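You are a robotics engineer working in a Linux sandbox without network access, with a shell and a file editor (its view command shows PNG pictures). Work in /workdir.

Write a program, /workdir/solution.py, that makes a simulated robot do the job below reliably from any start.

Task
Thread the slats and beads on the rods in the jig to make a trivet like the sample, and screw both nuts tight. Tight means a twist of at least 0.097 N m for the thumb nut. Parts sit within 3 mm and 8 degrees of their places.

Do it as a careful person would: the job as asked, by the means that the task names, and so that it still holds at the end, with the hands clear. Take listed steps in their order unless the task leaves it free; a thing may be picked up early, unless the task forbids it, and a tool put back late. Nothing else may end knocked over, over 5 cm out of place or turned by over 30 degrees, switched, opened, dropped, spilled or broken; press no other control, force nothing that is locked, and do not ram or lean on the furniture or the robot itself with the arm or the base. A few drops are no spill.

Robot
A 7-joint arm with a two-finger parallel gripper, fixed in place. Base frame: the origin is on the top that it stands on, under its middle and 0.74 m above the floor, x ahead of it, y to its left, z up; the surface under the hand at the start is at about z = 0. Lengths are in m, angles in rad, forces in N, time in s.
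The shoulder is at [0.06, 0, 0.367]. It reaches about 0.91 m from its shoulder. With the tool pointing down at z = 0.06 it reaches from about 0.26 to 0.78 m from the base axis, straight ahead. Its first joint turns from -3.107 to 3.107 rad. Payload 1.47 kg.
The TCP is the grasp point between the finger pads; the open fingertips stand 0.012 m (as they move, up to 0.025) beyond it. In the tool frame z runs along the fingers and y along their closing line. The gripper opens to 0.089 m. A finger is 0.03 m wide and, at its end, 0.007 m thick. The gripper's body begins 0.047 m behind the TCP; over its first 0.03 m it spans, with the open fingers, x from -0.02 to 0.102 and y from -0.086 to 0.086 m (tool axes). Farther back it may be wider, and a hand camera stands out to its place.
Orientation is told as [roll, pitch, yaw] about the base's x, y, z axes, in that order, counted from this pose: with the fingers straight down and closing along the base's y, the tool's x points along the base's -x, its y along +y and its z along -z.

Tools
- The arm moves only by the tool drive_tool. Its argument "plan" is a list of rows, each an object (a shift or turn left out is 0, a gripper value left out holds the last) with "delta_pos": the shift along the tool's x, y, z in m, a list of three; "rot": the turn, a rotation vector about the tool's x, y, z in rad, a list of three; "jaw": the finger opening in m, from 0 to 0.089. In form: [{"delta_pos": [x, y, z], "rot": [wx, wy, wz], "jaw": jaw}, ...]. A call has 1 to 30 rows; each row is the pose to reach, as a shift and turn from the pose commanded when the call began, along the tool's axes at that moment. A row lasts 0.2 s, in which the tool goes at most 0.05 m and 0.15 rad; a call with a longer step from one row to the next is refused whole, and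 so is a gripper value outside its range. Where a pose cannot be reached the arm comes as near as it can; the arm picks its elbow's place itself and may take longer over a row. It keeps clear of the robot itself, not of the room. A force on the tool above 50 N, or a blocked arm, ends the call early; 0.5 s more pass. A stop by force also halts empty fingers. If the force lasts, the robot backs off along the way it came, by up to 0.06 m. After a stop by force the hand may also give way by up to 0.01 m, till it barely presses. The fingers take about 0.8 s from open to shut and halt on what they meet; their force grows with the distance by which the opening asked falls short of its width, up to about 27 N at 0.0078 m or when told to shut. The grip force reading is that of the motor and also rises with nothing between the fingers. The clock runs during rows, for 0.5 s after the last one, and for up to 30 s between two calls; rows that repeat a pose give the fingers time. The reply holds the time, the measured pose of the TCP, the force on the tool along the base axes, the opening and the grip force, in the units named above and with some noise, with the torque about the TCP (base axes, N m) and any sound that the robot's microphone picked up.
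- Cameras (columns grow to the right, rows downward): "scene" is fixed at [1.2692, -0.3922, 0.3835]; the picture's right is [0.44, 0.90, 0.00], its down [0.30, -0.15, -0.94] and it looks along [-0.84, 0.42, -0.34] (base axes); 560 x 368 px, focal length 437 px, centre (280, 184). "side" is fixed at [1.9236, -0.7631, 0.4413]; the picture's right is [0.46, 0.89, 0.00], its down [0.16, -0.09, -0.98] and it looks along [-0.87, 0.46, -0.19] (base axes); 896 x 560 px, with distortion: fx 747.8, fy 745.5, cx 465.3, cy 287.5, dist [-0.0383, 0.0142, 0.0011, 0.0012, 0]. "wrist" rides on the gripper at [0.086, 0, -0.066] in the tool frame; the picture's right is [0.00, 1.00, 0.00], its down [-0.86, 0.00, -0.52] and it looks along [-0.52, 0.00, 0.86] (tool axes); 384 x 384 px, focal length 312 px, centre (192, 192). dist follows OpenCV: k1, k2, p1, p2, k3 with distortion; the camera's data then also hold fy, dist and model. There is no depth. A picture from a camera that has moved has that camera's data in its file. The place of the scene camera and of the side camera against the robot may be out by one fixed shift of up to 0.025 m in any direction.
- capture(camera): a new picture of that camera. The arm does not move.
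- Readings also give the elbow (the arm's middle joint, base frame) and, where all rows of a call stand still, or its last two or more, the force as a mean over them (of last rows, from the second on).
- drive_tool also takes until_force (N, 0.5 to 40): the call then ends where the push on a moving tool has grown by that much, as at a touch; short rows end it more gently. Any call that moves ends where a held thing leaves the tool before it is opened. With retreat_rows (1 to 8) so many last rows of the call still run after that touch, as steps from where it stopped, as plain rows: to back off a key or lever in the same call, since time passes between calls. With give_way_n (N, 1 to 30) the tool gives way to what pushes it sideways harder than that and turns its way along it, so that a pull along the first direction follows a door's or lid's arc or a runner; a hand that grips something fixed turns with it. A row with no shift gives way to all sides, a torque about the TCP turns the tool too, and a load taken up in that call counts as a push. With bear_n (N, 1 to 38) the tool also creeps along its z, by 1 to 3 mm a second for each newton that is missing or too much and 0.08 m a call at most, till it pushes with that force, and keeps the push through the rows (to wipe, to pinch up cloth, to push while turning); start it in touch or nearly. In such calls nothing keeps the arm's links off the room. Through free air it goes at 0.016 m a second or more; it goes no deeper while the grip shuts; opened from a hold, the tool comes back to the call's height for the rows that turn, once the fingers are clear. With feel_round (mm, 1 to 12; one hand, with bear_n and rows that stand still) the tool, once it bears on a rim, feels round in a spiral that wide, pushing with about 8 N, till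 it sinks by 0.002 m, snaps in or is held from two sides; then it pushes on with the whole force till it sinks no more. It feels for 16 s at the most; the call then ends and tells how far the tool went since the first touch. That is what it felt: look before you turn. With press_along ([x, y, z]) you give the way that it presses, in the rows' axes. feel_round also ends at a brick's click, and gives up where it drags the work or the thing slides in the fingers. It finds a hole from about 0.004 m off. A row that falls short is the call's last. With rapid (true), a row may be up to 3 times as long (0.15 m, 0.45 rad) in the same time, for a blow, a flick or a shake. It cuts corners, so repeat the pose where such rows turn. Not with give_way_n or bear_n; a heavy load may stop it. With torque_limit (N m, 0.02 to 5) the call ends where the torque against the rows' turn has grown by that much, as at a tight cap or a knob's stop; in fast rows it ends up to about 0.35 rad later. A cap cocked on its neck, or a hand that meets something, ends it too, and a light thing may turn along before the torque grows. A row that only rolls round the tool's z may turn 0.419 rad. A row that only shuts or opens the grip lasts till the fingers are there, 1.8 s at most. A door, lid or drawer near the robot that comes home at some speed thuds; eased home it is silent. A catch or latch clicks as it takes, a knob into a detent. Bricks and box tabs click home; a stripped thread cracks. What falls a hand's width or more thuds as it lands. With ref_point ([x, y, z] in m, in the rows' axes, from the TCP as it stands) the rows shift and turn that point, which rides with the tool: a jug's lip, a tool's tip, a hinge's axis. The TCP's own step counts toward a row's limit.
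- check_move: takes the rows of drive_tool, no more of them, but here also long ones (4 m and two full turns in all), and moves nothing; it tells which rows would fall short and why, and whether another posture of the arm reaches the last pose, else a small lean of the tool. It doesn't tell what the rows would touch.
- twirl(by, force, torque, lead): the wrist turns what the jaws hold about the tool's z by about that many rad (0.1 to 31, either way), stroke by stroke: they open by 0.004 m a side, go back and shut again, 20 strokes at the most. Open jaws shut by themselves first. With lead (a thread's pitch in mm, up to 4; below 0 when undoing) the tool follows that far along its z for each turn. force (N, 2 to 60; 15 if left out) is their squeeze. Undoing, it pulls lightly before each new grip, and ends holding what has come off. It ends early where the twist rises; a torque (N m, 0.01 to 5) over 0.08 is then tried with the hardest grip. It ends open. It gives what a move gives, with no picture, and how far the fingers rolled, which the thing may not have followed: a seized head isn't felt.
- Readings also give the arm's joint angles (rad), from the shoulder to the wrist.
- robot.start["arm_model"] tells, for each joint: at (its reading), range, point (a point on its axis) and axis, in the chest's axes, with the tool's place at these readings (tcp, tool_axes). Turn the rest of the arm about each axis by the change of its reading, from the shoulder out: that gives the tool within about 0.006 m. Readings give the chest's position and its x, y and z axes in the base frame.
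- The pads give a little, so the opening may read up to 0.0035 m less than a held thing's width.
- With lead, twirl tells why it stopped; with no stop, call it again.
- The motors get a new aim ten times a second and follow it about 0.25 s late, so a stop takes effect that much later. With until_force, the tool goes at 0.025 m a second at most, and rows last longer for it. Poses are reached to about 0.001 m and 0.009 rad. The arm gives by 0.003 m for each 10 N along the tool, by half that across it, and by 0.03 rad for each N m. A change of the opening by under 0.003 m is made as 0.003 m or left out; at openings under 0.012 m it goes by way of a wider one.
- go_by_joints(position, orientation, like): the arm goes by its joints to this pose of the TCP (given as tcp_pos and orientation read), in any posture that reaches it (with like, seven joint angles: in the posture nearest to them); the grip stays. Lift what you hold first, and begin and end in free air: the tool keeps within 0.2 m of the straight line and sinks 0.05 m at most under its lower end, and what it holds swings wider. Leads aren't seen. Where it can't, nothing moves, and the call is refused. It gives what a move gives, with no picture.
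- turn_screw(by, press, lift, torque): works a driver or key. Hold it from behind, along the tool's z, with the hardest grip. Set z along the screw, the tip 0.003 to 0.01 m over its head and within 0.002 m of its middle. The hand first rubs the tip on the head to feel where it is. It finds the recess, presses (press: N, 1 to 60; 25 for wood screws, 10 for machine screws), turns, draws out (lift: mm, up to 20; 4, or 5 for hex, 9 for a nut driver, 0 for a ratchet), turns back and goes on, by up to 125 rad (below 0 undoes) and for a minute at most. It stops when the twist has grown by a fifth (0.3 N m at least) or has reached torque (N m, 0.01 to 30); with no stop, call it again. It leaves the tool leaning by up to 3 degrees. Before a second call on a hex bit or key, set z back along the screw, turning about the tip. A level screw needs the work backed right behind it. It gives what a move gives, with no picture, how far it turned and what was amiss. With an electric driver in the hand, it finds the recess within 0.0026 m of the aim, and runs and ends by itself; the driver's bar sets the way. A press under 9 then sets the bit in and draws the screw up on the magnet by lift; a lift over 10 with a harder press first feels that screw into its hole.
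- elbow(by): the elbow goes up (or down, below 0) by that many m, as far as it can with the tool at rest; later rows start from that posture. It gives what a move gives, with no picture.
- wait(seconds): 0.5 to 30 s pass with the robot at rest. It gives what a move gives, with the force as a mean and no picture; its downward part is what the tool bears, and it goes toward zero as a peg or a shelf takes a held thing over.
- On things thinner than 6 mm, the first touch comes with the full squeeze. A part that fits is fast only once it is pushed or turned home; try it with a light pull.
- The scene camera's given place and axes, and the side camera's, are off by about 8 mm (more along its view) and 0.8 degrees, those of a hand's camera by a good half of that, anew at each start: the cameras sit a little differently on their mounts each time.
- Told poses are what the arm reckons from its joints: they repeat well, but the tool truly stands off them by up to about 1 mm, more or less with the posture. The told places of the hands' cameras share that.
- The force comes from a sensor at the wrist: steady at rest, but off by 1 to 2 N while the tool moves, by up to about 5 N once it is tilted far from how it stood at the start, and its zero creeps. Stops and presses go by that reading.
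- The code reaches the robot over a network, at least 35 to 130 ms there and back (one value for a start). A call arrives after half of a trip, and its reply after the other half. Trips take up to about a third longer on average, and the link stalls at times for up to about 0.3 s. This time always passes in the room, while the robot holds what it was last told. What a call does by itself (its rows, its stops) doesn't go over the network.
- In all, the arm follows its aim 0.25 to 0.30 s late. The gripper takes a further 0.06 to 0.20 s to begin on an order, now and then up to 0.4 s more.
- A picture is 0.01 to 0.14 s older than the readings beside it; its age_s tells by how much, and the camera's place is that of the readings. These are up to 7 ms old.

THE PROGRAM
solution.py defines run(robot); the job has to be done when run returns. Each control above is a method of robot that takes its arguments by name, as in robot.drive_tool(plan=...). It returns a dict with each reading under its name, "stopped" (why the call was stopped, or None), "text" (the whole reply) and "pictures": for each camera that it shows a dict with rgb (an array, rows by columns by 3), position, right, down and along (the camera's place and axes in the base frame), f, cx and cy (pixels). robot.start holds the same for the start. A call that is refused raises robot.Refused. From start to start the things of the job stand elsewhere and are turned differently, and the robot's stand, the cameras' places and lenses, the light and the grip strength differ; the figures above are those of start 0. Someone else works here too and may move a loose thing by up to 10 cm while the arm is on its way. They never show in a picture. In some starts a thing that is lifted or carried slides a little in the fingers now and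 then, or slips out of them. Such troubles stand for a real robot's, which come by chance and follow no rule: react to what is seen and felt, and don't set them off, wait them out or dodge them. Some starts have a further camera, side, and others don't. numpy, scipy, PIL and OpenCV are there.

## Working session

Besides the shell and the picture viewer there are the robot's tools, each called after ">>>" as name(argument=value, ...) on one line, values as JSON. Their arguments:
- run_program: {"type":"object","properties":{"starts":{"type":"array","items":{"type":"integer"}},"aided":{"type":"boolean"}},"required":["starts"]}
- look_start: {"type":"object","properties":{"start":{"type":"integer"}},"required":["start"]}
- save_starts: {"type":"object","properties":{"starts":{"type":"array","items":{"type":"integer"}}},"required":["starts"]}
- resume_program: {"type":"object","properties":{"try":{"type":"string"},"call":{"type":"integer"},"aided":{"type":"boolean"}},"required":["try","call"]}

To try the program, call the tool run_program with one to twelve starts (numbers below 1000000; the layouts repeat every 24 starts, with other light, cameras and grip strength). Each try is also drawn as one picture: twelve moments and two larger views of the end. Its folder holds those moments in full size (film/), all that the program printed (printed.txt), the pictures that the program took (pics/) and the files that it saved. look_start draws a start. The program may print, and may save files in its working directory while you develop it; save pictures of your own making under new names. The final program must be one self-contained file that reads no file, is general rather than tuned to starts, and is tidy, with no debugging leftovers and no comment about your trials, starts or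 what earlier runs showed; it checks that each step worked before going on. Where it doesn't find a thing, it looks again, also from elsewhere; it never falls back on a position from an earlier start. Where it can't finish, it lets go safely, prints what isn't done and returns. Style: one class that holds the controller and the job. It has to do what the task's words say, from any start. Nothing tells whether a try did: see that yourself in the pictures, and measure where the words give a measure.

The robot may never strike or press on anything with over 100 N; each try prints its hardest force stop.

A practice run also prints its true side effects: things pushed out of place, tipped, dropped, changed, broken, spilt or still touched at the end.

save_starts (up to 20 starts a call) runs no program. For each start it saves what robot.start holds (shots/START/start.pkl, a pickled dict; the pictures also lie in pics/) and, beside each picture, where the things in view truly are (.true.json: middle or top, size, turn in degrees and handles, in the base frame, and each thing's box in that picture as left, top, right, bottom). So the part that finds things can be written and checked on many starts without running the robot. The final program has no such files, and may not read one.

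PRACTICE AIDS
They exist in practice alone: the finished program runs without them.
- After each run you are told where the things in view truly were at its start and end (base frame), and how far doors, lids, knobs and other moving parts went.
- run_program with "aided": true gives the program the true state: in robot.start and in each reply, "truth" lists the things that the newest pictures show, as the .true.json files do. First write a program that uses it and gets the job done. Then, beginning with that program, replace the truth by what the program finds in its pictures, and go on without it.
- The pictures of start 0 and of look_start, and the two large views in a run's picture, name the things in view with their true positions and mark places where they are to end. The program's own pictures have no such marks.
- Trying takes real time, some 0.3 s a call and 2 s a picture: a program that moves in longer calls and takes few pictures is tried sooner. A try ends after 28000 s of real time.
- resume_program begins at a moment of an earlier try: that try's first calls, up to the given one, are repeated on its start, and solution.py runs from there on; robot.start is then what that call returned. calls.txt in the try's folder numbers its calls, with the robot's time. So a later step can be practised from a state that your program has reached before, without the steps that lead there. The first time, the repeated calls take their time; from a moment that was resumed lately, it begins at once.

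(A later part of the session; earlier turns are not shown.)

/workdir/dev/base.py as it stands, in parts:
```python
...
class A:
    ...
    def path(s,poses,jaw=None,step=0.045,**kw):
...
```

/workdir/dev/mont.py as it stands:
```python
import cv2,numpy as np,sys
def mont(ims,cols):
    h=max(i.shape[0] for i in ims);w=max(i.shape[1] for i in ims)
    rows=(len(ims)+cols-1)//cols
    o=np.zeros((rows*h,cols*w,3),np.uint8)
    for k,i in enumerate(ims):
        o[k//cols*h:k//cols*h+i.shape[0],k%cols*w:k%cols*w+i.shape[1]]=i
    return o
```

>>> run_program(starts=[120,121,124,128,129,131,134,136,139,140,141,143])

```text
start 120: the program ran to its end; ended at 1306 s after 841 calls; force stops 0; side effects: none; picture: runs/026_start120/film.png
truly, at the start (base frame, m): black bead middle [0.456, 0.018, 0.006], turned 8.0 degrees; pale slat middle [0.704, -0.054, 0.008], turned 92.0 degrees; black bead middle [0.41, 0.212, 0.006], turned -3.0 degrees; black bead middle [0.482, 0.194, 0.006], turned -43.0 degrees; dark slat middle [0.794, -0.059, 0.014], turned 118.0 degrees; black bead middle [0.604, 0.22, 0.006], turned -6.0 degrees; black bead middle [0.52, 0.158, 0.006], turned 45.0 degrees; pale slat middle [0.892, -0.053, 0.017], turned -107.0 degrees; black bead middle [0.399, -0.101, 0.006], turned -10.0 degrees; black bead middle [0.578, -0.063, 0.006], turned -160.0 degrees; dark slat middle [0.86, 0.115, 0.015], turned -68.0 degrees; black bead middle [0.656, -0.008, 0.006], turned 95.0 degrees; black bead middle [0.53, -0.012, 0.006], turned 117.0 degrees; pale slat middle [0.744, 0.219, 0.008], turned 18.0 degrees; thumb nut middle [0.64, 0.239, 0.009], turned -168.0 degrees; thumb nut middle [0.637, -0.043, 0.009], turned 109.0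 degrees
truly, at the end (base frame, m): black bead middle [0.628, 0.077, 0.143], turned 61.0 degrees; black bead middle [0.532, 0.078, 0.033], turned 11.0 degrees; pale slat middle [0.58, 0.078, 0.047], turned 180.0 degrees; black bead middle [0.628, 0.077, 0.116], turned -32.0 degrees; black bead middle [0.532, 0.078, 0.088], turned -67.0 degrees; dark slat middle [0.58, 0.078, 0.075], turned 179.0 degrees; black bead middle [0.532, 0.078, 0.116], turned -22.0 degrees; black bead middle [0.628, 0.078, 0.033], turned 52.0 degrees; pale slat middle [0.58, 0.077, 0.157], turned 180.0 degrees; black bead middle [0.532, 0.078, 0.143], turned 9.0 degrees; black bead middle [0.628, 0.077, 0.088], turned -143.0 degrees; dark slat middle [0.58, 0.078, 0.13], turned 0.0 degrees; black bead middle [0.533, 0.078, 0.061], turned 122.0 degrees; black bead middle [0.628, 0.078, 0.061], turned 127.0 degrees; pale slat middle [0.58, 0.078, 0.102], turned 0.0 degrees; thumb nut middle [0.628, 0.078, 0.173], turned 75.0 degrees
A pale part could not be taken from where it was seen.
A nut is tight, with a twist of 0.170 N m.
A nut is tight, with a twist of 0.160 N m.
The trivet is built and both nuts are tight.

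start 121: the program ran to its end; ended at 1332 s after 787 calls; force stops 0; side effects: none; picture: runs/026_start121/film.png
truly, at the start (base frame, m): black bead middle [0.389, -0.2, 0.006], turned -42.0 degrees; black bead middle [0.304, -0.259, 0.006], turned 152.0 degrees; pale slat middle [0.761, -0.263, 0.008], turned 4.0 degrees; black bead middle [0.441, -0.188, 0.006], turned -135.0 degrees; black bead middle [0.393, 0.066, 0.006], turned 100.0 degrees; dark slat middle [0.773, 0.105, 0.008], turned -18.0 degrees; black bead middle [0.337, 0.072, 0.006], turned 82.0 degrees; black bead middle [0.39, -0.006, 0.006], turned -20.0 degrees; pale slat middle [0.62, -0.166, 0.008], turned 101.0 degrees; black bead middle [0.349, -0.114, 0.006], turned -112.0 degrees; black bead middle [0.502, 0.097, 0.006], turned 152.0 degrees; dark slat middle [0.827, 0.013, 0.015], turned -10.0 degrees; black bead middle [0.182, -0.284, 0.006], turned -90.0 degrees; black bead middle [0.301, -0.022, 0.018], turned 20.0 degrees; pale slat middle [0.603, 0.064, 0.008], turned 91.0 degrees; thumb nut middle [0.492, -0.027, 0.009], turned 68.0 degrees
truly, at the end (base frame, m): black bead middle [0.432, -0.072, 0.088], turned -31.0 degrees; black bead middle [0.432, -0.072, 0.143], turned -158.0 degrees; pale slat middle [0.48, -0.073, 0.157], turned 0.0 degrees; black bead middle [0.527, -0.072, 0.061], turned -141.0 degrees; black bead middle [0.528, -0.072, 0.088], turned 87.0 degrees; dark slat middle [0.48, -0.072, 0.075], turned 0.0 degrees; black bead middle [0.432, -0.072, 0.116], turned 67.0 degrees; black bead middle [0.432, -0.071, 0.033], turned -32.0 degrees; pale slat middle [0.48, -0.072, 0.047], turned -180.0 degrees; black bead middle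 [0.528, -0.073, 0.033], turned -92.0 degrees; black bead middle [0.527, -0.072, 0.116], turned 142.0 degrees; dark slat middle [0.48, -0.072, 0.13], turned 0.0 degrees; black bead middle [0.528, -0.073, 0.143], turned -23.0 degrees; black bead middle [0.432, -0.072, 0.061], turned 7.0 degrees; pale slat middle [0.48, -0.072, 0.102], turned 0.0 degrees; thumb nut middle [0.528, -0.072, 0.173], turned 65.0 degrees
A nut is tight, with a twist of 0.182 N m.
A nut is tight, with a twist of 0.173 N m.
The trivet is built and both nuts are tight.

start 124: the program ran to its end; ended at 1879 s after 1151 calls; force stops 0; side effects: none; picture: runs/026_start124/film.png
truly, at the start (base frame, m): black bead middle [0.333, -0.237, 0.006], turned 61.0 degrees; black bead middle [0.539, -0.139, 0.006], turned 107.0 degrees; pale slat middle [0.668, -0.166, 0.013], turned -9.0 degrees; black bead middle [0.496, -0.186, 0.006], turned 9.0 degrees; black bead middle [0.164, -0.06, 0.006], turned 12.0 degrees; dark slat middle [0.584, -0.28, 0.008], turned -176.0 degrees; black bead middle [0.368, 0.042, 0.006], turned 173.0 degrees; black bead middle [0.402, -0.132, 0.006], turned 174.0 degrees; pale slat middle [0.778, -0.046, 0.018], turned 12.0 degrees; black bead middle [0.18, -0.103, 0.006], turned -109.0 degrees; black bead middle [0.436, -0.174, 0.006], turned 92.0 degrees; dark slat middle [0.577, 0.076, 0.008], turned 146.0 degrees; black bead middle [0.14, -0.181, 0.006], turned 77.0 degrees; black bead middle [0.271, 0.062, 0.006], turned 136.0 degrees; pale slat middle [0.729, 0.101, 0.008], turned 74.0 degrees; thumb nut middle [0.26, -0.113, 0.021], turned -176.0 degrees
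truly, at the end (base frame, m): black bead middle [0.579, -0.072, 0.088], turned 130.0 degrees; black bead middle [0.482, -0.072, 0.033], turned 121.0 degrees; pale slat middle [0.531, -0.072, 0.047], turned 0.0 degrees; black bead middle [0.578, -0.072, 0.061], turned 7.0 degrees; black bead middle [0.578, -0.072, 0.116], turned 8.0 degrees; dark slat middle [0.531, -0.072, 0.13], turned 180.0 degrees; black bead middle [0.483, -0.071, 0.088], turned 163.0 degrees; black bead middle [0.578, -0.072, 0.033], turned -157.0 degrees; pale slat middle [0.531, -0.072, 0.102], turned 0.0 degrees; black bead middle [0.578, -0.073, 0.143], turned 22.0 degrees; black bead middle [0.482, -0.071, 0.061], turned 125.0 degrees; dark slat middle [0.531, -0.072, 0.075], turned 180.0 degrees; black bead middle [0.483, -0.072, 0.143], turned 148.0 degrees; black bead middle [0.483, -0.072, 0.116], turned 114.0 degrees; pale slat middle [0.53, -0.073, 0.157], turned 0.0 degrees; thumb nut middle [0.578, -0.072, 0.173], turned 108.0 degrees
A bead part has slipped out of the fingers.
A bead part did not get to its place on the stack.
A bead part could not be taken from where it was seen.
A bead part could not be taken from where it was seen.
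A bead part could not be taken from where it was seen.
A bead part could not be taken from where it was seen.
A bead part could not be taken from where it was seen.
A nut is tight, with a twist of 0.180 N m.
A nut is tight, with a twist of 0.180 N m.
The trivet is built and both nuts are tight.

start 128: the program ran to its end; ended at 1363 s after 846 calls; force stops 0; side effects: none; picture: runs/026_start128/film.png
truly, at the start (base frame, m): black bead middle [0.128, -0.412, 0.006], turned 45.0 degrees; black bead middle [0.479, -0.309, 0.006], turned 23.0 degrees; pale slat middle [0.477, -0.648, 0.018], turned 157.0 degrees; black bead middle [0.367, -0.272, 0.006], turned -130.0 degrees; black bead middle [0.092, -0.278, 0.018], turned 73.0 degrees; dark slat middle [0.331, -0.552, 0.008], turned -104.0 degrees; black bead middle [0.308, -0.442, 0.006], turned 27.0 degrees; black bead middle [0.058, -0.234, 0.018], turned -3.0 degrees; pale slat middle [0.567, -0.279, 0.008], turned 105.0 degrees; black bead middle [0.088, -0.184, 0.018], turned 129.0 degrees; black bead middle [0.288, -0.469, 0.006], turned -114.0 degrees; dark slat middle [0.477, -0.458, 0.008], turned 44.0 degrees; black bead middle [0.243, -0.3, 0.006], turned -103.0 degrees; black bead middle [0.412, -0.229, 0.006], turned -161.0 degrees; pale slat middle [0.645, -0.546, 0.017], turned -157.0 degrees; thumb nut middle [0.51, -0.354, 0.009], turned 80.0 degrees
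truly, at the end (base frame, m): black bead middle [0.326, -0.357, 0.116], turned 68.0 degrees; black bead middle [0.326, -0.357, 0.088], turned 7.0 degrees; pale slat middle [0.359, -0.39, 0.047], turned 135.0 degrees; black bead middle [0.326, -0.356, 0.061], turned -135.0 degrees; black bead middle [0.393, -0.425, 0.116], turned 113.0 degrees; dark slat middle [0.359, -0.391, 0.13], turned -45.0 degrees; black bead middle [0.393, -0.424, 0.033], turned 79.0 degrees; black bead middle [0.326, -0.357, 0.143], turned 39.0 degrees; pale slat middle [0.359, -0.391, 0.102], turned 135.0 degrees; black bead middle [0.393, -0.425, 0.143], turned 157.0 degrees; black bead middle [0.393, -0.425, 0.061], turned -102.0 degrees; dark slat middle [0.359, -0.39, 0.075], turned 135.0 degrees; black bead middle [0.326, -0.356, 0.033], turned -83.0 degrees; black bead middle [0.393, -0.425, 0.088], turned -169.0 degrees; pale slat middle [0.359, -0.391, 0.157], turned 135.0 degrees; thumb nut middle [0.326, -0.356, 0.173], turned -26.0 degrees
A bead part could not be taken from where it was seen.
A nut is tight, with a twist of 0.170 N m.
A nut is tight, with a twist of 0.160 N m.
The trivet is built and both nuts are tight.

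start 129: the program ran to its end; ended at 1657 s after 1049 calls; force stops 0; side effects: none; picture: runs/026_start129/film.png
truly, at the start (base frame, m): black bead middle [0.416, 0.133, 0.006], turned 140.0 degrees; black bead middle [0.61, 0.095, 0.006], turned -176.0 degrees; pale slat middle [0.835, -0.186, 0.013], turned 17.0 degrees; black bead middle [0.499, -0.132, 0.006], turned -136.0 degrees; black bead middle [0.382, -0.186, 0.006], turned -168.0 degrees; dark slat middle [0.564, -0.085, 0.008], turned 179.0 degrees; black bead middle [0.532, 0.092, 0.006], turned 165.0 degrees; black bead middle [0.255, -0.138, 0.007], turned 89.0 degrees; pale slat middle [0.862, -0.051, 0.018], turned -158.0 degrees; black bead middle [0.239, -0.083, 0.006], turned 108.0 degrees; black bead middle [0.571, -0.142, 0.006], turned 180.0 degrees; dark slat middle [0.821, 0.056, 0.016], turned 21.0 degrees; black bead middle [0.323, 0.11, 0.006], turned 25.0 degrees; black bead middle [0.482, 0.131, 0.006], turned -18.0 degrees; pale slat middle [0.753, 0.21, 0.008], turned -164.0 degrees; thumb nut middle [0.408, -0.097, 0.021], turned -122.0 degrees
truly, at the end (base frame, m): black bead middle [0.628, -0.022, 0.088], turned 161.0 degrees; black bead middle [0.533, -0.021, 0.061], turned 153.0 degrees; pale slat middle [0.581, -0.022, 0.102], turned -1.0 degrees; black bead middle [0.532, -0.021, 0.033], turned -91.0 degrees; black bead middle [0.533, -0.022, 0.116], turned -125.0 degrees; dark slat middle [0.581, -0.022, 0.075], turned 180.0 degrees; black bead middle [0.628, -0.022, 0.033], turned 166.0 degrees; black bead middle [0.628, -0.023, 0.143], turned -68.0 degrees; pale slat middle [0.58, -0.022, 0.047], turned 180.0 degrees; black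 bead middle [0.532, -0.022, 0.143], turned 131.0 degrees; black bead middle [0.628, -0.022, 0.061], turned -128.0 degrees; dark slat middle [0.581, -0.022, 0.13], turned -1.0 degrees; black bead middle [0.628, -0.023, 0.116], turned 0.0 degrees; black bead middle [0.533, -0.022, 0.088], turned -27.0 degrees; pale slat middle [0.58, -0.023, 0.157], turned 180.0 degrees; thumb nut middle [0.532, -0.022, 0.173], turned 145.0 degrees
A dark part has slipped out of the fingers.
A nut is tight, with a twist of 0.135 N m.
A nut is tight, with a twist of 0.135 N m.
The trivet is built and both nuts are tight.

start 131: the program ran to its end; ended at 1267 s after 805 calls; force stops 0; side effects: none; picture: runs/026_start131/film.png
truly, at the start (base frame, m): black bead middle [0.424, 0.028, 0.006], turned 37.0 degrees; black bead middle [0.244, -0.234, 0.006], turned -64.0 degrees; pale slat middle [0.528, -0.175, 0.008], turned -36.0 degrees; black bead middle [0.172, -0.164, 0.006], turned -118.0 degrees; black bead middle [0.41, -0.185, 0.006], turned -104.0 degrees; dark slat middle [0.71, -0.186, 0.014], turned -84.0 degrees; black bead middle [0.417, -0.226, 0.006], turned 166.0 degrees; black bead middle [0.648, 0.021, 0.006], turned -21.0 degrees; pale slat middle [0.863, -0.174, 0.013], turned 117.0 degrees; black bead middle [0.139, -0.244, 0.006], turned 144.0 degrees; black bead middle [0.394, -0.123, 0.006], turned -68.0 degrees; dark slat middle [0.861, -0.066, 0.016], turned 3.0 degrees; black bead middle [0.493, 0.063, 0.006], turned 127.0 degrees; black bead middle [0.331, 0.036, 0.006], turned -129.0 degrees; pale slat middle [0.631, 0.111, 0.008], turned 142.0 degrees; thumb nut middle [0.524, -0.258, 0.009], turned -129.0 degrees
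truly, at the end (base frame, m): black bead middle [0.482, -0.072, 0.061], turned 7.0 degrees; black bead middle [0.578, -0.072, 0.116], turned -12.0 degrees; pale slat middle [0.53, -0.072, 0.047], turned 0.0 degrees; black bead middle [0.482, -0.072, 0.143], turned -66.0 degrees; black bead middle [0.578, -0.073, 0.061], turned -47.0 degrees; dark slat middle [0.53, -0.072, 0.075], turned -1.0 degrees; black bead middle [0.578, -0.073, 0.088], turned -146.0 degrees; black bead middle [0.578, -0.072, 0.033], turned -19.0 degrees; pale slat middle [0.53, -0.073, 0.157], turned 180.0 degrees; black bead middle [0.578, -0.073, 0.143], turned -148.0 degrees; black bead middle [0.482, -0.072, 0.033], turned -79.0 degrees; dark slat middle [0.53, -0.073, 0.13], turned 0.0 degrees; black bead middle [0.482, -0.072, 0.088], turned 101.0 degrees; black bead middle [0.482, -0.072, 0.116], turned -138.0 degrees; pale slat middle [0.53, -0.072, 0.102], turned 180.0 degrees; thumb nut middle [0.482, -0.072, 0.173], turned -165.0 degrees
A nut is tight, with a twist of 0.163 N m.
A nut is tight, with a twist of 0.188 N m.
The trivet is built and both nuts are tight.

start 134: the program ran to its end; ended at 1445 s after 896 calls; force stops 0; side effects: none; picture: runs/026_start134/film.png
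truly, at the start (base frame, m): black bead middle [0.373, -0.022, 0.006], turned -173.0 degrees; black bead middle [0.355, -0.125, 0.006], turned -138.0 degrees; pale slat middle [0.676, -0.199, 0.008], turned 24.0 degrees; black bead middle [0.509, 0.091, 0.006], turned -68.0 degrees; black bead middle [0.423, 0.087, 0.006], turned 154.0 degrees; dark slat middle [0.736, -0.097, 0.008], turned -28.0 degrees; black bead middle [0.257, -0.225, 0.006], turned -176.0 degrees; black bead middle [0.485, -0.098, 0.006], turned -162.0 degrees; pale slat middle [0.646, 0.155, 0.008], turned 150.0 degrees; black bead middle [0.297, -0.084, 0.018], turned 139.0 degrees; black bead middle [0.54, -0.076, 0.006], turned -51.0 degrees; dark slat middle [0.821, 0.037, 0.018], turned -154.0 degrees; black bead middle [0.582, 0.071, 0.006], turned 134.0 degrees; black bead middle [0.396, -0.044, 0.006], turned -25.0 degrees; pale slat middle [0.774, 0.197, 0.008], turned -99.0 degrees; thumb nut middle [0.391, -0.13, 0.009], turned -113.0 degrees
truly, at the end (base frame, m): black bead middle [0.578, -0.022, 0.088], turned -107.0 degrees; black bead middle [0.578, -0.022, 0.116], turned -113.0 degrees; pale slat middle [0.531, -0.022, 0.102], turned 0.0 degrees; black bead middle [0.578, -0.023, 0.061], turned -56.0 degrees; black bead middle [0.483, -0.022, 0.088], turned 170.0 degrees; dark slat middle [0.531, -0.022, 0.075], turned 0.0 degrees; black bead middle [0.578, -0.022, 0.143], turned -106.0 degrees; black bead middle [0.578, -0.022, 0.033], turned 170.0 degrees; pale slat middle [0.531, -0.022, 0.047], turned 180.0 degrees; black bead middle [0.483, -0.022, 0.143], turned 156.0 degrees; black bead middle [0.483, -0.022, 0.116], turned 23.0 degrees; dark slat middle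 [0.531, -0.022, 0.13], turned 180.0 degrees; black bead middle [0.483, -0.022, 0.061], turned 107.0 degrees; black bead middle [0.482, -0.022, 0.033], turned -23.0 degrees; pale slat middle [0.53, -0.023, 0.157], turned 180.0 degrees; thumb nut middle [0.482, -0.022, 0.173], turned 173.0 degrees
A bead part did not get to its place on the stack.
A bead part has slipped out of the fingers.
A bead part did not get to its place on the stack.
A nut is tight, with a twist of 0.160 N m.
A nut is tight, with a twist of 0.160 N m.
The trivet is built and both nuts are tight.

start 136: the program ran to its end; ended at 1267 s after 809 calls; force stops 0; side effects: none; picture: runs/026_start136/film.png
truly, at the start (base frame, m): black bead middle [0.207, 0.102, 0.006], turned 138.0 degrees; black bead middle [0.643, 0.357, 0.006], turned -169.0 degrees; pale slat middle [0.377, 0.732, 0.008], turned 34.0 degrees; black bead middle [0.249, 0.372, 0.006], turned 13.0 degrees; black bead middle [0.261, 0.429, 0.006], turned 22.0 degrees; dark slat middle [0.696, 0.454, 0.008], turned -56.0 degrees; black bead middle [0.389, 0.085, 0.006], turned 163.0 degrees; black bead middle [0.198, 0.202, 0.018], turned 99.0 degrees; pale slat middle [0.551, 0.408, 0.008], turned 38.0 degrees; black bead middle [0.203, 0.392, 0.006], turned -155.0 degrees; black bead middle [0.37, 0.264, 0.006], turned 178.0 degrees; dark slat middle [0.457, 0.649, 0.008], turned -95.0 degrees; black bead middle [0.597, 0.321, 0.006], turned -78.0 degrees; black bead middle [0.146, 0.245, 0.006], turned -121.0 degrees; pale slat middle [0.31, 0.573, 0.008], turned -8.0 degrees; thumb nut middle [0.461, 0.247, 0.009], turned -92.0 degrees
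truly, at the end (base frame, m): black bead middle [0.46, 0.428, 0.143], turned 170.0 degrees; black bead middle [0.392, 0.361, 0.088], turned -149.0 degrees; pale slat middle [0.426, 0.394, 0.157], turned 45.0 degrees; black bead middle [0.46, 0.428, 0.033], turned -21.0 degrees; black bead middle [0.46, 0.428, 0.088], turned -6.0 degrees; dark slat middle [0.426, 0.395, 0.13], turned -135.0 degrees; black bead middle [0.392, 0.361, 0.143], turned -146.0 degrees; black bead middle [0.392, 0.361, 0.116], turned 112.0 degrees; pale slat middle [0.426, 0.395, 0.047], turned 45.0 degrees; black bead middle [0.46, 0.429, 0.061], turned 180.0 degrees; black bead middle [0.392, 0.361, 0.033], turned -170.0 degrees; dark slat middle [0.426, 0.395, 0.075], turned -135.0 degrees; black bead middle [0.391, 0.361, 0.061], turned -90.0 degrees; black bead middle [0.46, 0.428, 0.116], turned -86.0 degrees; pale slat middle [0.426, 0.395, 0.102], turned 44.0 degrees; thumb nut middle [0.392, 0.361, 0.173], turned -157.0 degrees
A bead part could not be taken from where it was seen.
A nut is tight, with a twist of 0.163 N m.
A nut is tight, with a twist of 0.165 N m.
The trivet is built and both nuts are tight.

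start 139: the program ran to its end; ended at 1436 s after 920 calls; force stops 0; side effects: none; picture: runs/026_start139/film.png
truly, at the start (base frame, m): black bead middle [0.324, 0.287, 0.006], turned 131.0 degrees; black bead middle [0.403, 0.122, 0.006], turned 154.0 degrees; pale slat middle [0.705, 0.438, 0.014], turned 15.0 degrees; black bead middle [0.519, 0.307, 0.006], turned -174.0 degrees; black bead middle [0.419, 0.255, 0.006], turned -136.0 degrees; dark slat middle [0.592, 0.358, 0.008], turned -18.0 degrees; black bead middle [0.318, 0.054, 0.006], turned 109.0 degrees; black bead middle [0.334, 0.516, 0.006], turned -145.0 degrees; pale slat middle [0.357, 0.599, 0.008], turned 163.0 degrees; black bead middle [0.452, 0.298, 0.006], turned 71.0 degrees; black bead middle [0.304, 0.446, 0.006], turned 118.0 degrees; dark slat middle [0.527, 0.536, 0.015], turned -160.0 degrees; black bead middle [0.297, 0.364, 0.006], turned 73.0 degrees; black bead middle [0.199, 0.391, 0.006], turned -132.0 degrees; pale slat middle [0.474, 0.684, 0.008], turned 0.0 degrees; thumb nut middle [0.461, 0.242, 0.009], turned 128.0 degrees
truly, at the end (base frame, m): black bead middle [0.391, 0.361, 0.033], turned -174.0 degrees; black bead middle [0.392, 0.361, 0.143], turned 180.0 degrees; pale slat middle [0.426, 0.395, 0.102], turned 45.0 degrees; black bead middle [0.46, 0.429, 0.088], turned -152.0 degrees; black bead middle [0.46, 0.429, 0.061], turned -97.0 degrees; dark slat middle [0.426, 0.395, 0.13], turned 45.0 degrees; black bead middle [0.46, 0.428, 0.143], turned 146.0 degrees; black bead middle [0.392, 0.361, 0.116], turned -159.0 degrees; pale slat middle [0.426, 0.395, 0.047], turned -135.0 degrees; black bead middle [0.392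, 0.361, 0.061], turned 40.0 degrees; black bead middle [0.392, 0.361, 0.088], turned 111.0 degrees; dark slat middle [0.426, 0.394, 0.075], turned -135.0 degrees; black bead middle [0.46, 0.429, 0.033], turned 49.0 degrees; black bead middle [0.46, 0.429, 0.116], turned -158.0 degrees; pale slat middle [0.426, 0.394, 0.157], turned 45.0 degrees; thumb nut middle [0.392, 0.361, 0.173], turned 79.0 degrees
A nut is tight, with a twist of 0.150 N m.
A nut is tight, with a twist of 0.140 N m.
The trivet is built and both nuts are tight.

start 140: the program ran to its end; ended at 1277 s after 855 calls; force stops 0; side effects: none; picture: runs/026_start140/film.png
truly, at the start (base frame, m): black bead middle [0.328, -0.065, 0.018], turned 34.0 degrees; black bead middle [0.516, 0.143, 0.006], turned -109.0 degrees; pale slat middle [0.846, -0.071, 0.018], turned 8.0 degrees; black bead middle [0.494, -0.224, 0.006], turned 122.0 degrees; black bead middle [0.302, 0.051, 0.006], turned -107.0 degrees; dark slat middle [0.651, 0.08, 0.008], turned -16.0 degrees; black bead middle [0.633, -0.136, 0.006], turned 133.0 degrees; black bead middle [0.624, -0.2, 0.006], turned 36.0 degrees; pale slat middle [0.639, 0.234, 0.008], turned 148.0 degrees; black bead middle [0.491, 0.084, 0.006], turned 11.0 degrees; black bead middle [0.222, -0.172, 0.018], turned 23.0 degrees; dark slat middle [0.702, -0.05, 0.008], turned -98.0 degrees; black bead middle [0.53, 0.063, 0.006], turned 130.0 degrees; black bead middle [0.293, -0.057, 0.018], turned -107.0 degrees; pale slat middle [0.511, -0.118, 0.008], turned -170.0 degrees; thumb nut middle [0.191, -0.216, 0.009], turned -179.0 degrees
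truly, at the end (base frame, m): black bead middle [0.578, -0.023, 0.061], turned 56.0 degrees; black bead middle [0.578, -0.022, 0.088], turned -111.0 degrees; pale slat middle [0.531, -0.022, 0.102], turned 0.0 degrees; black bead middle [0.483, -0.022, 0.143], turned 156.0 degrees; black bead middle [0.483, -0.022, 0.116], turned -124.0 degrees; dark slat middle [0.531, -0.022, 0.13], turned 0.0 degrees; black bead middle [0.483, -0.022, 0.061], turned 176.0 degrees; black bead middle [0.578, -0.023, 0.116], turned 80.0 degrees; pale slat middle [0.53, -0.023, 0.157], turned 180.0 degrees; black bead middle [0.579, -0.022, 0.033], turned -9.0 degrees; black bead middle [0.578, -0.023, 0.143], turned 67.0 degrees; dark slat middle [0.531, -0.022, 0.075], turned 180.0 degrees; black bead middle [0.483, -0.021, 0.033], turned 122.0 degrees; black bead middle [0.483, -0.022, 0.088], turned -103.0 degrees; pale slat middle [0.531, -0.022, 0.047], turned 180.0 degrees; thumb nut middle [0.578, -0.022, 0.173], turned 147.0 degrees
A nut is tight, with a twist of 0.143 N m.
A nut is tight, with a twist of 0.115 N m.
The trivet is built and both nuts are tight.

start 141: the program ran to its end; ended at 1342 s after 840 calls; force stops 0; side effects: none; picture: runs/026_start141/film.png
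truly, at the start (base frame, m): black bead middle [0.11, -0.501, 0.006], turned -49.0 degrees; pale slat middle [0.213, -0.52, 0.008], turned 85.0 degrees; black bead middle [0.187, -0.42, 0.006], turned -72.0 degrees; black bead middle [0.283, -0.244, 0.006], turned -98.0 degrees; dark slat middle [0.357, -0.51, 0.008], turned -144.0 degrees; black bead middle [0.347, -0.33, 0.006], turned -26.0 degrees; black bead middle [0.15, -0.058, 0.006], turned 5.0 degrees; pale slat middle [0.428, -0.274, 0.008], turned 21.0 degrees; black bead middle [0.127, -0.324, 0.018], turned -97.0 degrees; black bead middle [0.201, -0.087, 0.006], turned -125.0 degrees; dark slat middle [0.36, -0.673, 0.013], turned 152.0 degrees; black bead middle [0.058, -0.303, 0.018], turned 116.0 degrees; black bead middle [0.358, -0.236, 0.006], turned 95.0 degrees; pale slat middle [0.51, -0.427, 0.008], turned -45.0 degrees; thumb nut middle [0.148, -0.47, 0.009], turned -152.0 degrees; thumb nut middle [0.156, -0.277, 0.021], turned 140.0 degrees
truly, at the end (base frame, m): black bead middle [0.255, -0.357, 0.033], turned -166.0 degrees; black bead middle [0.255, -0.357, 0.116], turned -14.0 degrees; pale slat middle [0.288, -0.391, 0.047], turned 135.0 degrees; black bead middle [0.255, -0.356, 0.061], turned -33.0 degrees; black bead middle [0.322, -0.424, 0.061], turned -109.0 degrees; dark slat middle [0.288, -0.39, 0.075], turned -45.0 degrees; black bead middle [0.323, -0.424, 0.033], turned 79.0 degrees; black bead middle [0.322, -0.425, 0.143], turned -34.0 degrees; pale slat middle [0.288, -0.391, 0.157], turned -45.0 degrees; black bead middle [0.255, -0.356, 0.088], turned -69.0 degrees; black bead middle [0.255, -0.357, 0.143], turned -134.0 degrees; dark slat middle [0.288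, -0.391, 0.13], turned 135.0 degrees; black bead middle [0.322, -0.425, 0.088], turned 155.0 degrees; black bead middle [0.322, -0.424, 0.116], turned 86.0 degrees; pale slat middle [0.288, -0.391, 0.102], turned -45.0 degrees; thumb nut middle [0.323, -0.425, 0.173], turned -173.0 degrees
A bead part could not be taken from where it was seen.
A nut is tight, with a twist of 0.160 N m.
A nut is tight, with a twist of 0.160 N m.
The trivet is built and both nuts are tight.

start 143: the program ran to its end; ended at 1495 s after 928 calls; force stops 0; side effects: none; picture: runs/026_start143/film.png
truly, at the start (base frame, m): black bead middle [0.515, -0.157, 0.006], turned 100.0 degrees; black bead middle [0.282, -0.178, 0.006], turned -89.0 degrees; pale slat middle [0.795, -0.109, 0.015], turned -54.0 degrees; black bead middle [0.53, -0.091, 0.006], turned -161.0 degrees; black bead middle [0.573, 0.13, 0.006], turned -78.0 degrees; dark slat middle [0.677, -0.082, 0.008], turned 65.0 degrees; black bead middle [0.242, 0.205, 0.006], turned 87.0 degrees; black bead middle [0.188, 0.133, 0.006], turned 1.0 degrees; pale slat middle [0.868, 0.007, 0.017], turned 173.0 degrees; black bead middle [0.478, 0.183, 0.006], turned -139.0 degrees; black bead middle [0.407, 0.216, 0.006], turned -59.0 degrees; dark slat middle [0.585, 0.271, 0.008], turned 162.0 degrees; black bead middle [0.518, 0.124, 0.006], turned -165.0 degrees; black bead middle [0.147, 0.001, 0.006], turned 21.0 degrees; pale slat middle [0.765, 0.149, 0.008], turned -159.0 degrees; thumb nut middle [0.515, 0.201, 0.009], turned 98.0 degrees
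truly, at the end (base frame, m): black bead middle [0.482, 0.028, 0.088], turned 126.0 degrees; black bead middle [0.483, 0.028, 0.116], turned -50.0 degrees; pale slat middle [0.53, 0.028, 0.102], turned 0.0 degrees; black bead middle [0.482, 0.028, 0.061], turned -160.0 degrees; black bead middle [0.578, 0.028, 0.033], turned -107.0 degrees; dark slat middle [0.53, 0.027, 0.075], turned 0.0 degrees; black bead middle [0.578, 0.027, 0.116], turned 67.0 degrees; black bead middle [0.482, 0.028, 0.143], turned -23.0 degrees; pale slat middle [0.53, 0.027, 0.157], turned 180.0 degrees; black bead middle [0.578, 0.028, 0.061], turned -131.0 degrees; black bead middle [0.578, 0.028, 0.088], turned -52.0 degrees; dark slat middle [0.53, 0.028, 0.13], turned 180.0 degrees; black bead middle [0.482, 0.028, 0.033], turned 174.0 degrees; black bead middle [0.578, 0.027, 0.143], turned 21.0 degrees; pale slat middle [0.53, 0.028, 0.047], turned 179.0 degrees; thumb nut middle [0.578, 0.028, 0.173], turned -31.0 degrees
A nut is tight, with a twist of 0.147 N m.
A nut is tight, with a twist of 0.185 N m.
The trivet is built and both nuts are tight.
```

```bash
cd /workdir; python3 - <<'E'
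import sys,glob,cv2
sys.path.insert(0,'dev')
from mont import mont
ims=[]
for d in sorted(glob.glob('runs/026_*')):
    im=cv2.imread(sorted(glob.glob(d+'/film/*'))[-1]); im=cv2.resize(im,(480,300),interpolation=cv2.INTER_AREA)
    cv2.putText(im,d[-8:],(5,20),0,0.6,(0,255,255),2); ims.append(im)
cv2.imwrite('/tmp/endC.png',mont(ims,3))
E
python3 - <<'E'
import itertools
L=[l.split() for l in open('/workdir/runs/026_start140/calls.txt')]
i=0
for k,g in itertools.groupby(L,key=lambda l:l[3]):
    g=list(g)
    if int(g[0][0])>640: print(g[0][0],g[0][1],k,len(g),end=' | ')
E
ls runs; ls dev
```

```text
652 950.5 go_by_joints 1 | 653 952.6 drive_tool 4 | 657 957.4 capture 1 | 658 958.8 drive_tool 1 | 659 958.8 capture 1 | 660 960.0 drive_tool 1 | 661 960.1 capture 1 | 662 961.6 drive_tool 5 | 667 973.0 capture 1 | 668 974.6 drive_tool 5 | 673 979.3 capture 1 | 674 983.9 drive_tool 6 | 680 1000.9 capture 1 | 681 1005.5 drive_tool 6 | 687 1022.1 capture 1 | 688 1026.7 drive_tool 6 | 694 1043.1 capture 1 | 695 1047.7 drive_tool 6 | 701 1064.8 capture 1 | 702 1069.5 drive_tool 6 | 708 1088.0 capture 1 | 709 1092.7 drive_tool 6 | 715 1109.4 capture 1 | 716 1114.0 drive_tool 6 | 722 1131.2 capture 1 | 723 1135.8 drive_tool 5 | 728 1146.6 wait 4 | 732 1152.7 drive_tool 124 | 003_start0
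004_start0
005_start0
006_start10
006_start18
006_start2
006_start21
006_start7
007_start0
007_start12
008_start18
008_start9
009_start1
010_start1
011_start1
012_start1
013_start1
014_start1
015_start1
016_start1
017_start1
017_start18
017_start4
017_start9
018_start0
018_start10
018_start11
018_start17
018_start2
018_start21
018_start23
018_start4
019_start17
019_start21
019_start23
019_start24
019_start26
019_start30
019_start32
019_start34
019_start40
019_start42
019_start43
019_start46
020_start25
020_start44
021_start26
021_start27
021_start29
021_start31
021_start36
021_start37
021_start38
021_start39
021_start40
021_start46
022_start38
022_start40
022_start48
022_start49
022_start52
022_start54
022_start56
022_start57
022_start58
022_start59
022_start62
022_start68
023_start65
023_start66
023_start67
023_start69
023_start71
023_start72
023_start73
023_start76
023_start81
023_start83
024_start101
024_start102
024_start103
024_start106
024_start108
024_start109
024_start111
024_start113
024_start114
024_start118
024_start122
024_start123
025_start103
025_start108
026_start120
026_start121
026_start124
026_start128
026_start129
026_start131
026_start134
026_start136
026_start139
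026_start140
026_start141
026_start143
base.py
calls.py
caps.py
col.py
dbg.py
e1.py
e10.py
e2.py
e3.py
e4.py
e5.py
e6.py
e7.py
e8.py
e9.py
ed.py
jl.py
maps.py
mk.sh
mont.py
ortho.py
rec.py
refus.py
replay.py
snap.py
snap_013_start1_655.pkl
summ.py
t1.py
t10.py
t11.py
t12.py
t13.py
t14.py
t17.py
t2.py
t21.py
t3.py
t4.py
t5.py
t6.py
t7.py
t8.py
t9.py
t_bias.py
t_cal.py
t_cl.py
t_drag.py
t_far.py
t_far10.py
t_far11.py
t_h.py
t_jig.py
t_low.py
t_m.py
t_near.py
t_plan.py
truth.py
vis.py
vis2.py
```

View /tmp/endC.png

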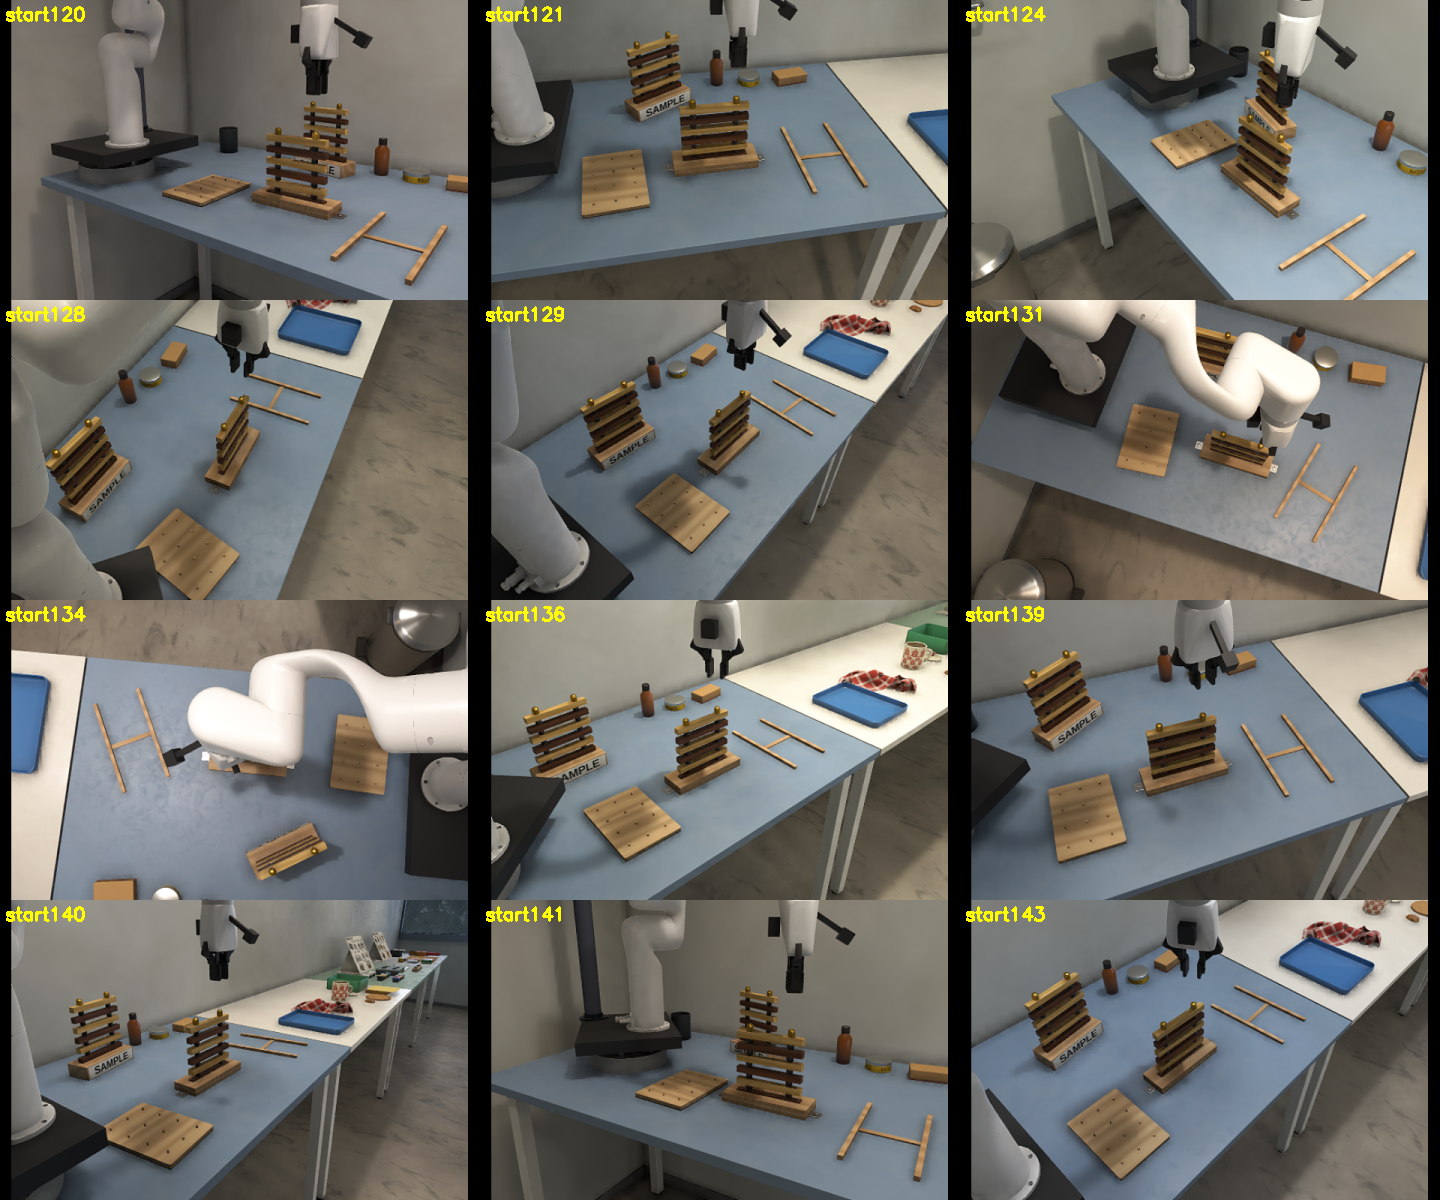

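```bash
cd /workdir; cat > dev/x_nut.py <<'E'
import numpy as np
def run(robot):
    def yaw(tag):
        r = robot.capture(camera="wrist")
        ns = [t for t in r["truth"] if "nut" in str(t.get("name", t))]
        print(tag, [{k: v for k, v in t.items() if k in ("middle", "turn", "turn_deg", "turned")} or t for t in ns], "tcp", r["tcp_pos"])
    def jaw(g): return robot.drive_tool(plan=[{"jaw": g}] * 2)
    def rot(a, step=0.14, **kw):
        n = int(np.ceil(abs(a) / step))
        return robot.drive_tool(plan=[{"rot": [0, 0, a * (i + 1) / n]} for i in range(n)] + [{"rot": [0, 0, a]}], **kw)
    yaw("start")
    idle = np.mean([robot.wait(seconds=0.5)["ft_torque"][2] for _ in range(8)])
    print("idle", idle)
    rot(-1.5); r = jaw(0); print("grip", r["grip_force"], r["finger_gap"], r["ft_force"], r["ft_torque"])
    c = []
    for i in range(120):
        r = robot.drive_tool(plan=[{"rot": [0, 0, 0.025]}] * 2); c.append((r["ft_torque"][2] - idle, r["finger_gap"], r["grip_force"], *r["ft_force"]))
    c = np.array(c)
    print("tq", (c[:, 0] * 100).round().astype(int).tolist())
    print("gap", (c[::3, 1] * 1e4).round().astype(int).tolist())
    print("gf", c[::6, 2].round(1).tolist())
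    print("F", c[::12, 3:].round(1).tolist())
    jaw(0.024); rot(-1.5); yaw("slow")
    for step in (0.14, 0.4):
        rot(-1.5); jaw(0); r = rot(3.0, step); print(r["ft_torque"], r["stopped"]); jaw(0.024); rot(-1.5); yaw("step %.2f" % step)
    r = robot.twirl(by=3, force=60, torque=0.15, lead=0.8); print(r["text"][-900:]); yaw("twirl")
E
cp dev/x_nut.py solution.py
```

```text
(no output)
```

>>> resume_program(try="026_start140", call=727, aided=true)

```text
start 140: the program crashed; ended at 1146 s after 1 calls; force stops 0; side effects: none; picture: runs/027_start140/film.png
truly, at the start (base frame, m): black bead middle [0.328, -0.065, 0.018], turned 34.0 degrees; black bead middle [0.516, 0.143, 0.006], turned -109.0 degrees; pale slat middle [0.846, -0.071, 0.018], turned 8.0 degrees; black bead middle [0.494, -0.224, 0.006], turned 122.0 degrees; black bead middle [0.302, 0.051, 0.006], turned -107.0 degrees; dark slat middle [0.651, 0.08, 0.008], turned -16.0 degrees; black bead middle [0.633, -0.136, 0.006], turned 133.0 degrees; black bead middle [0.624, -0.2, 0.006], turned 36.0 degrees; pale slat middle [0.639, 0.234, 0.008], turned 148.0 degrees; black bead middle [0.491, 0.084, 0.006], turned 11.0 degrees; black bead middle [0.222, -0.172, 0.018], turned 23.0 degrees; dark slat middle [0.702, -0.05, 0.008], turned -98.0 degrees; black bead middle [0.53, 0.063, 0.006], turned 130.0 degrees; black bead middle [0.293, -0.057, 0.018], turned -107.0 degrees; pale slat middle [0.511, -0.118, 0.008], turned -170.0 degrees; thumb nut middle [0.191, -0.216, 0.009], turned -179.0 degrees
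truly, at the end (base frame, m): black bead middle [0.578, -0.023, 0.061], turned 56.0 degrees; black bead middle [0.578, -0.022, 0.088], turned -111.0 degrees; pale slat middle [0.531, -0.022, 0.102], turned 0.0 degrees; black bead middle [0.483, -0.022, 0.143], turned 156.0 degrees; black bead middle [0.483, -0.022, 0.116], turned -124.0 degrees; dark slat middle [0.531, -0.022, 0.13], turned 0.0 degrees; black bead middle [0.482, -0.022, 0.061], turned 176.0 degrees; black bead middle [0.578, -0.022, 0.116], turned 80.0 degrees; pale slat middle [0.53, -0.023, 0.157], turned 180.0 degrees; black bead middle [0.579, -0.022, 0.033], turned -9.0 degrees; black bead middle [0.578, -0.022, 0.143], turned 67.0 degrees; dark slat middle [0.531, -0.022, 0.075], turned -180.0 degrees; black bead middle [0.483, -0.021, 0.033], turned 122.0 degrees; black bead middle [0.483, -0.022, 0.088], turned -103.0 degrees; pale slat middle [0.531, -0.022, 0.047], turned 180.0 degrees; thumb nut middle [0.578, -0.022, 0.173], turned -160.0 degrees
Traceback (most recent call last):
  File "solution.py", line 11, in run
    yaw("start")
    ~~~^^^^^^^^^
  File "solution.py", line 6, in yaw
    print(tag, [{k: v for k, v in t.items() if k in ("middle", "turn", "turn_deg", "turned")} or t for t in ns], "tcp", r["tcp_pos"])
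                                                                                                                        ~^^^^^^^^^^^
KeyError: 'tcp_pos'
```

```bash
cd /workdir; sed -i 's/, "tcp", r\["tcp_pos"\])/)/' dev/x_nut.py; cp dev/x_nut.py solution.py; cat dev/truth.py | head -20
```

```text
import json,pickle,glob,numpy as np
def truth(s):
    T={}
    for f in glob.glob(f'/workdir/shots/{s}/pics/*.true.json'):
        for t in json.load(open(f))['things']:
            T[(t['name'],tuple(t['centre']))]=t
    return sorted(T.values(),key=lambda t:t['name'])
if __name__=='__main__':
  for s in range(24):
    d=pickle.load(open(f'/workdir/shots/{s}/start.pkl','rb'))
    T=truth(s)
    print('==',s,d['tcp_pos'],d['orientation'],d['chest position'],list(d['pictures']),d['pictures']['wrist']['f'], len(T))
    print('  beads',' '.join('(%.0f,%.0f,%.0f%s)'%(*(np.array(t['centre'])*1000),'' if t['tilt']==0 else ' T%d'%t['tilt']) for t in T if 'bead' in t['name']))
    print('  nuts',' '.join('(%.0f,%.0f,%.0f%s)'%(*(np.array(t['centre'])*1000),'' if t['tilt']==0 else ' T%d'%t['tilt']) for t in T if 'nut' in t['name']))
    print('  slats',' '.join('%s(%.0f,%.0f,%.0f y%d%s)'%(t['name'][0],*(np.array(t['centre'])*1000),t['yaw'],'' if t['tilt']==0 else ' T%d'%t['tilt']) for t in T if 'slat' in t['name']))
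    print('  sizes',{(t['name'],tuple(t['size'])) for t in T})
```

>>> resume_program(try="026_start140", call=727, aided=true)

```text
start 140: the program ran to its end; ended at 1319 s after 148 calls; force stops 0; side effects: none; picture: runs/028_start140/film.png
truly, at the start (base frame, m): black bead middle [0.328, -0.065, 0.018], turned 34.0 degrees; black bead middle [0.516, 0.143, 0.006], turned -109.0 degrees; pale slat middle [0.846, -0.071, 0.018], turned 8.0 degrees; black bead middle [0.494, -0.224, 0.006], turned 122.0 degrees; black bead middle [0.302, 0.051, 0.006], turned -107.0 degrees; dark slat middle [0.651, 0.08, 0.008], turned -16.0 degrees; black bead middle [0.633, -0.136, 0.006], turned 133.0 degrees; black bead middle [0.624, -0.2, 0.006], turned 36.0 degrees; pale slat middle [0.639, 0.234, 0.008], turned 148.0 degrees; black bead middle [0.491, 0.084, 0.006], turned 11.0 degrees; black bead middle [0.222, -0.172, 0.018], turned 23.0 degrees; dark slat middle [0.702, -0.05, 0.008], turned -98.0 degrees; black bead middle [0.53, 0.063, 0.006], turned 130.0 degrees; black bead middle [0.293, -0.057, 0.018], turned -107.0 degrees; pale slat middle [0.511, -0.118, 0.008], turned -170.0 degrees; thumb nut middle [0.191, -0.216, 0.009], turned -179.0 degrees
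truly, at the end (base frame, m): black bead middle [0.578, -0.023, 0.061], turned 56.0 degrees; black bead middle [0.578, -0.022, 0.088], turned -111.0 degrees; pale slat middle [0.53, -0.022, 0.102], turned 0.0 degrees; black bead middle [0.482, -0.022, 0.143], turned 156.0 degrees; black bead middle [0.482, -0.022, 0.116], turned -124.0 degrees; dark slat middle [0.531, -0.022, 0.13], turned 0.0 degrees; black bead middle [0.482, -0.022, 0.061], turned 176.0 degrees; black bead middle [0.578, -0.023, 0.116], turned 80.0 degrees; pale slat middle [0.53, -0.023, 0.157], turned 180.0 degrees; black bead middle [0.578, -0.022, 0.033], turned -9.0 degrees; black bead middle [0.578, -0.023, 0.143], turned 67.0 degrees; dark slat middle [0.531, -0.022, 0.075], turned 180.0 degrees; black bead middle [0.483, -0.021, 0.033], turned 122.0 degrees; black bead middle [0.483, -0.022, 0.088], turned -103.0 degrees; pale slat middle [0.53, -0.022, 0.047], turned 180.0 degrees; thumb nut middle [0.578, -0.022, 0.173], turned 146.0 degrees
start [{'name': 'thumb nut', 'centre': [0.578, -0.022, 0.173], 'size': [0.015, 0.015, 0.017], 'yaw': -160.0, 'tilt': 0, 'foot_top_z': [0.165, 0.182]}]
idle -0.03
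grip 21.7 0.014 [1.3, 0.1, 1.6] [-0.01, 0.14, 0.0]
tq [4, 4, 6, 4, 5, 4, 4, 6, 6, 8, 7, 6, 5, 6, 9, 6, 7, 8, 8, 9, 8, 10, 12, 9, 11, 12, 10, 12, 12, 16, 12, 13, 12, 10, 14, 10, 9, 10, 10, 8, 9, 7, 8, 8, 9, 7, 5, 4, 5, 3, -1, 1, 1, 0, 0, -2, -2, -4, 0, 4, 6, 8, 12, 12, 12, 11, 14, 9, 10, 11, 13, 8, 9, 9, 7, 7, 8, 7, 5, 8, 5, 4, 5, 4, 2, 2, -1, 0, 0, -2, -3, -4, -1, 3, 5, 8, 10, 12, 15, 11, 10, 11, 13, 8, 9, 10, 10, 7, 9, 8, 6, 6, 6, 6, 3, 3, 4, 3, 2, -1]
gap [140, 140, 140, 140, 140, 140, 140, 140, 140, 140, 144, 144, 148, 148, 148, 148, 148, 148, 144, 140, 140, 140, 144, 148, 148, 148, 148, 148, 148, 144, 144, 140, 140, 144, 144, 148, 148, 148, 148, 148]
gf [22.0, 21.9, 22.2, 21.7, 22.0, 21.9, 22.1, 21.9, 22.1, 22.6, 21.4, 21.6, 21.6, 21.6, 22.1, 22.1, 22.0, 21.9, 22.2, 22.3]
F [[0.8, 0.2, 1.5], [0.9, 0.1, 1.3], [0.6, 0.0, 1.5], [0.9, 0.3, 1.4], [1.1, 0.2, 1.4], [1.0, 0.4, 1.5], [1.0, 0.3, 1.4], [1.3, 0.4, 1.7], [0.7, 0.2, 1.5], [1.1, 0.3, 1.6]]
slow [{'name': 'thumb nut', 'centre': [0.578, -0.022, 0.173], 'size': [0.015, 0.015, 0.017], 'yaw': 147.0, 'tilt': 0, 'foot_top_z': [0.165, 0.182]}]
[0.02, 0.07, -0.03] None
step 0.14 [{'name': 'thumb nut', 'centre': [0.578, -0.022, 0.173], 'size': [0.015, 0.015, 0.017], 'yaw': 146.0, 'tilt': 0, 'foot_top_z': [0.165, 0.182]}]
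[0.05, 0.12, -0.07] None
step 0.40 [{'name': 'thumb nut', 'centre': [0.578, -0.022, 0.173], 'size': [0.015, 0.015, 0.017], 'yaw': 146.0, 'tilt': 0, 'foot_top_z': [0.165, 0.182]}]
clock: 1318.7
tcp_pos: [0.578, -0.0217, 0.1946]
orientation: [0.002, 0.002, 2.88]
ft_force: [0.7, 0.4, 1.4]
mean force: [0.64, 0.35, 1.41]
ft_torque: [-0.04, 0.12, -0.03]
finger_gap: 0.023
grip_force: 0.1
joint angles: [-0.794, 0.464, 0.815, 2.005, -0.449, 0.857, 0.531]
elbow: [0.2023, -0.09, 0.613]
chest position: [0.0, -0.0001, 0.3671]
chest axes: [[1.0, 0.0, 0.0], [0.0, 1.0, 0.0], [0.0, 0.0, 1.0]]
fingers rolled: 0.175
strokes: 2
stopped: the twist at the wrist rose to the torque asked for
twirl [{'name': 'thumb nut', 'centre': [0.578, -0.022, 0.173], 'size': [0.015, 0.015, 0.017], 'yaw': 146.0, 'tilt': 0, 'foot_top_z': [0.165, 0.182]}]
```

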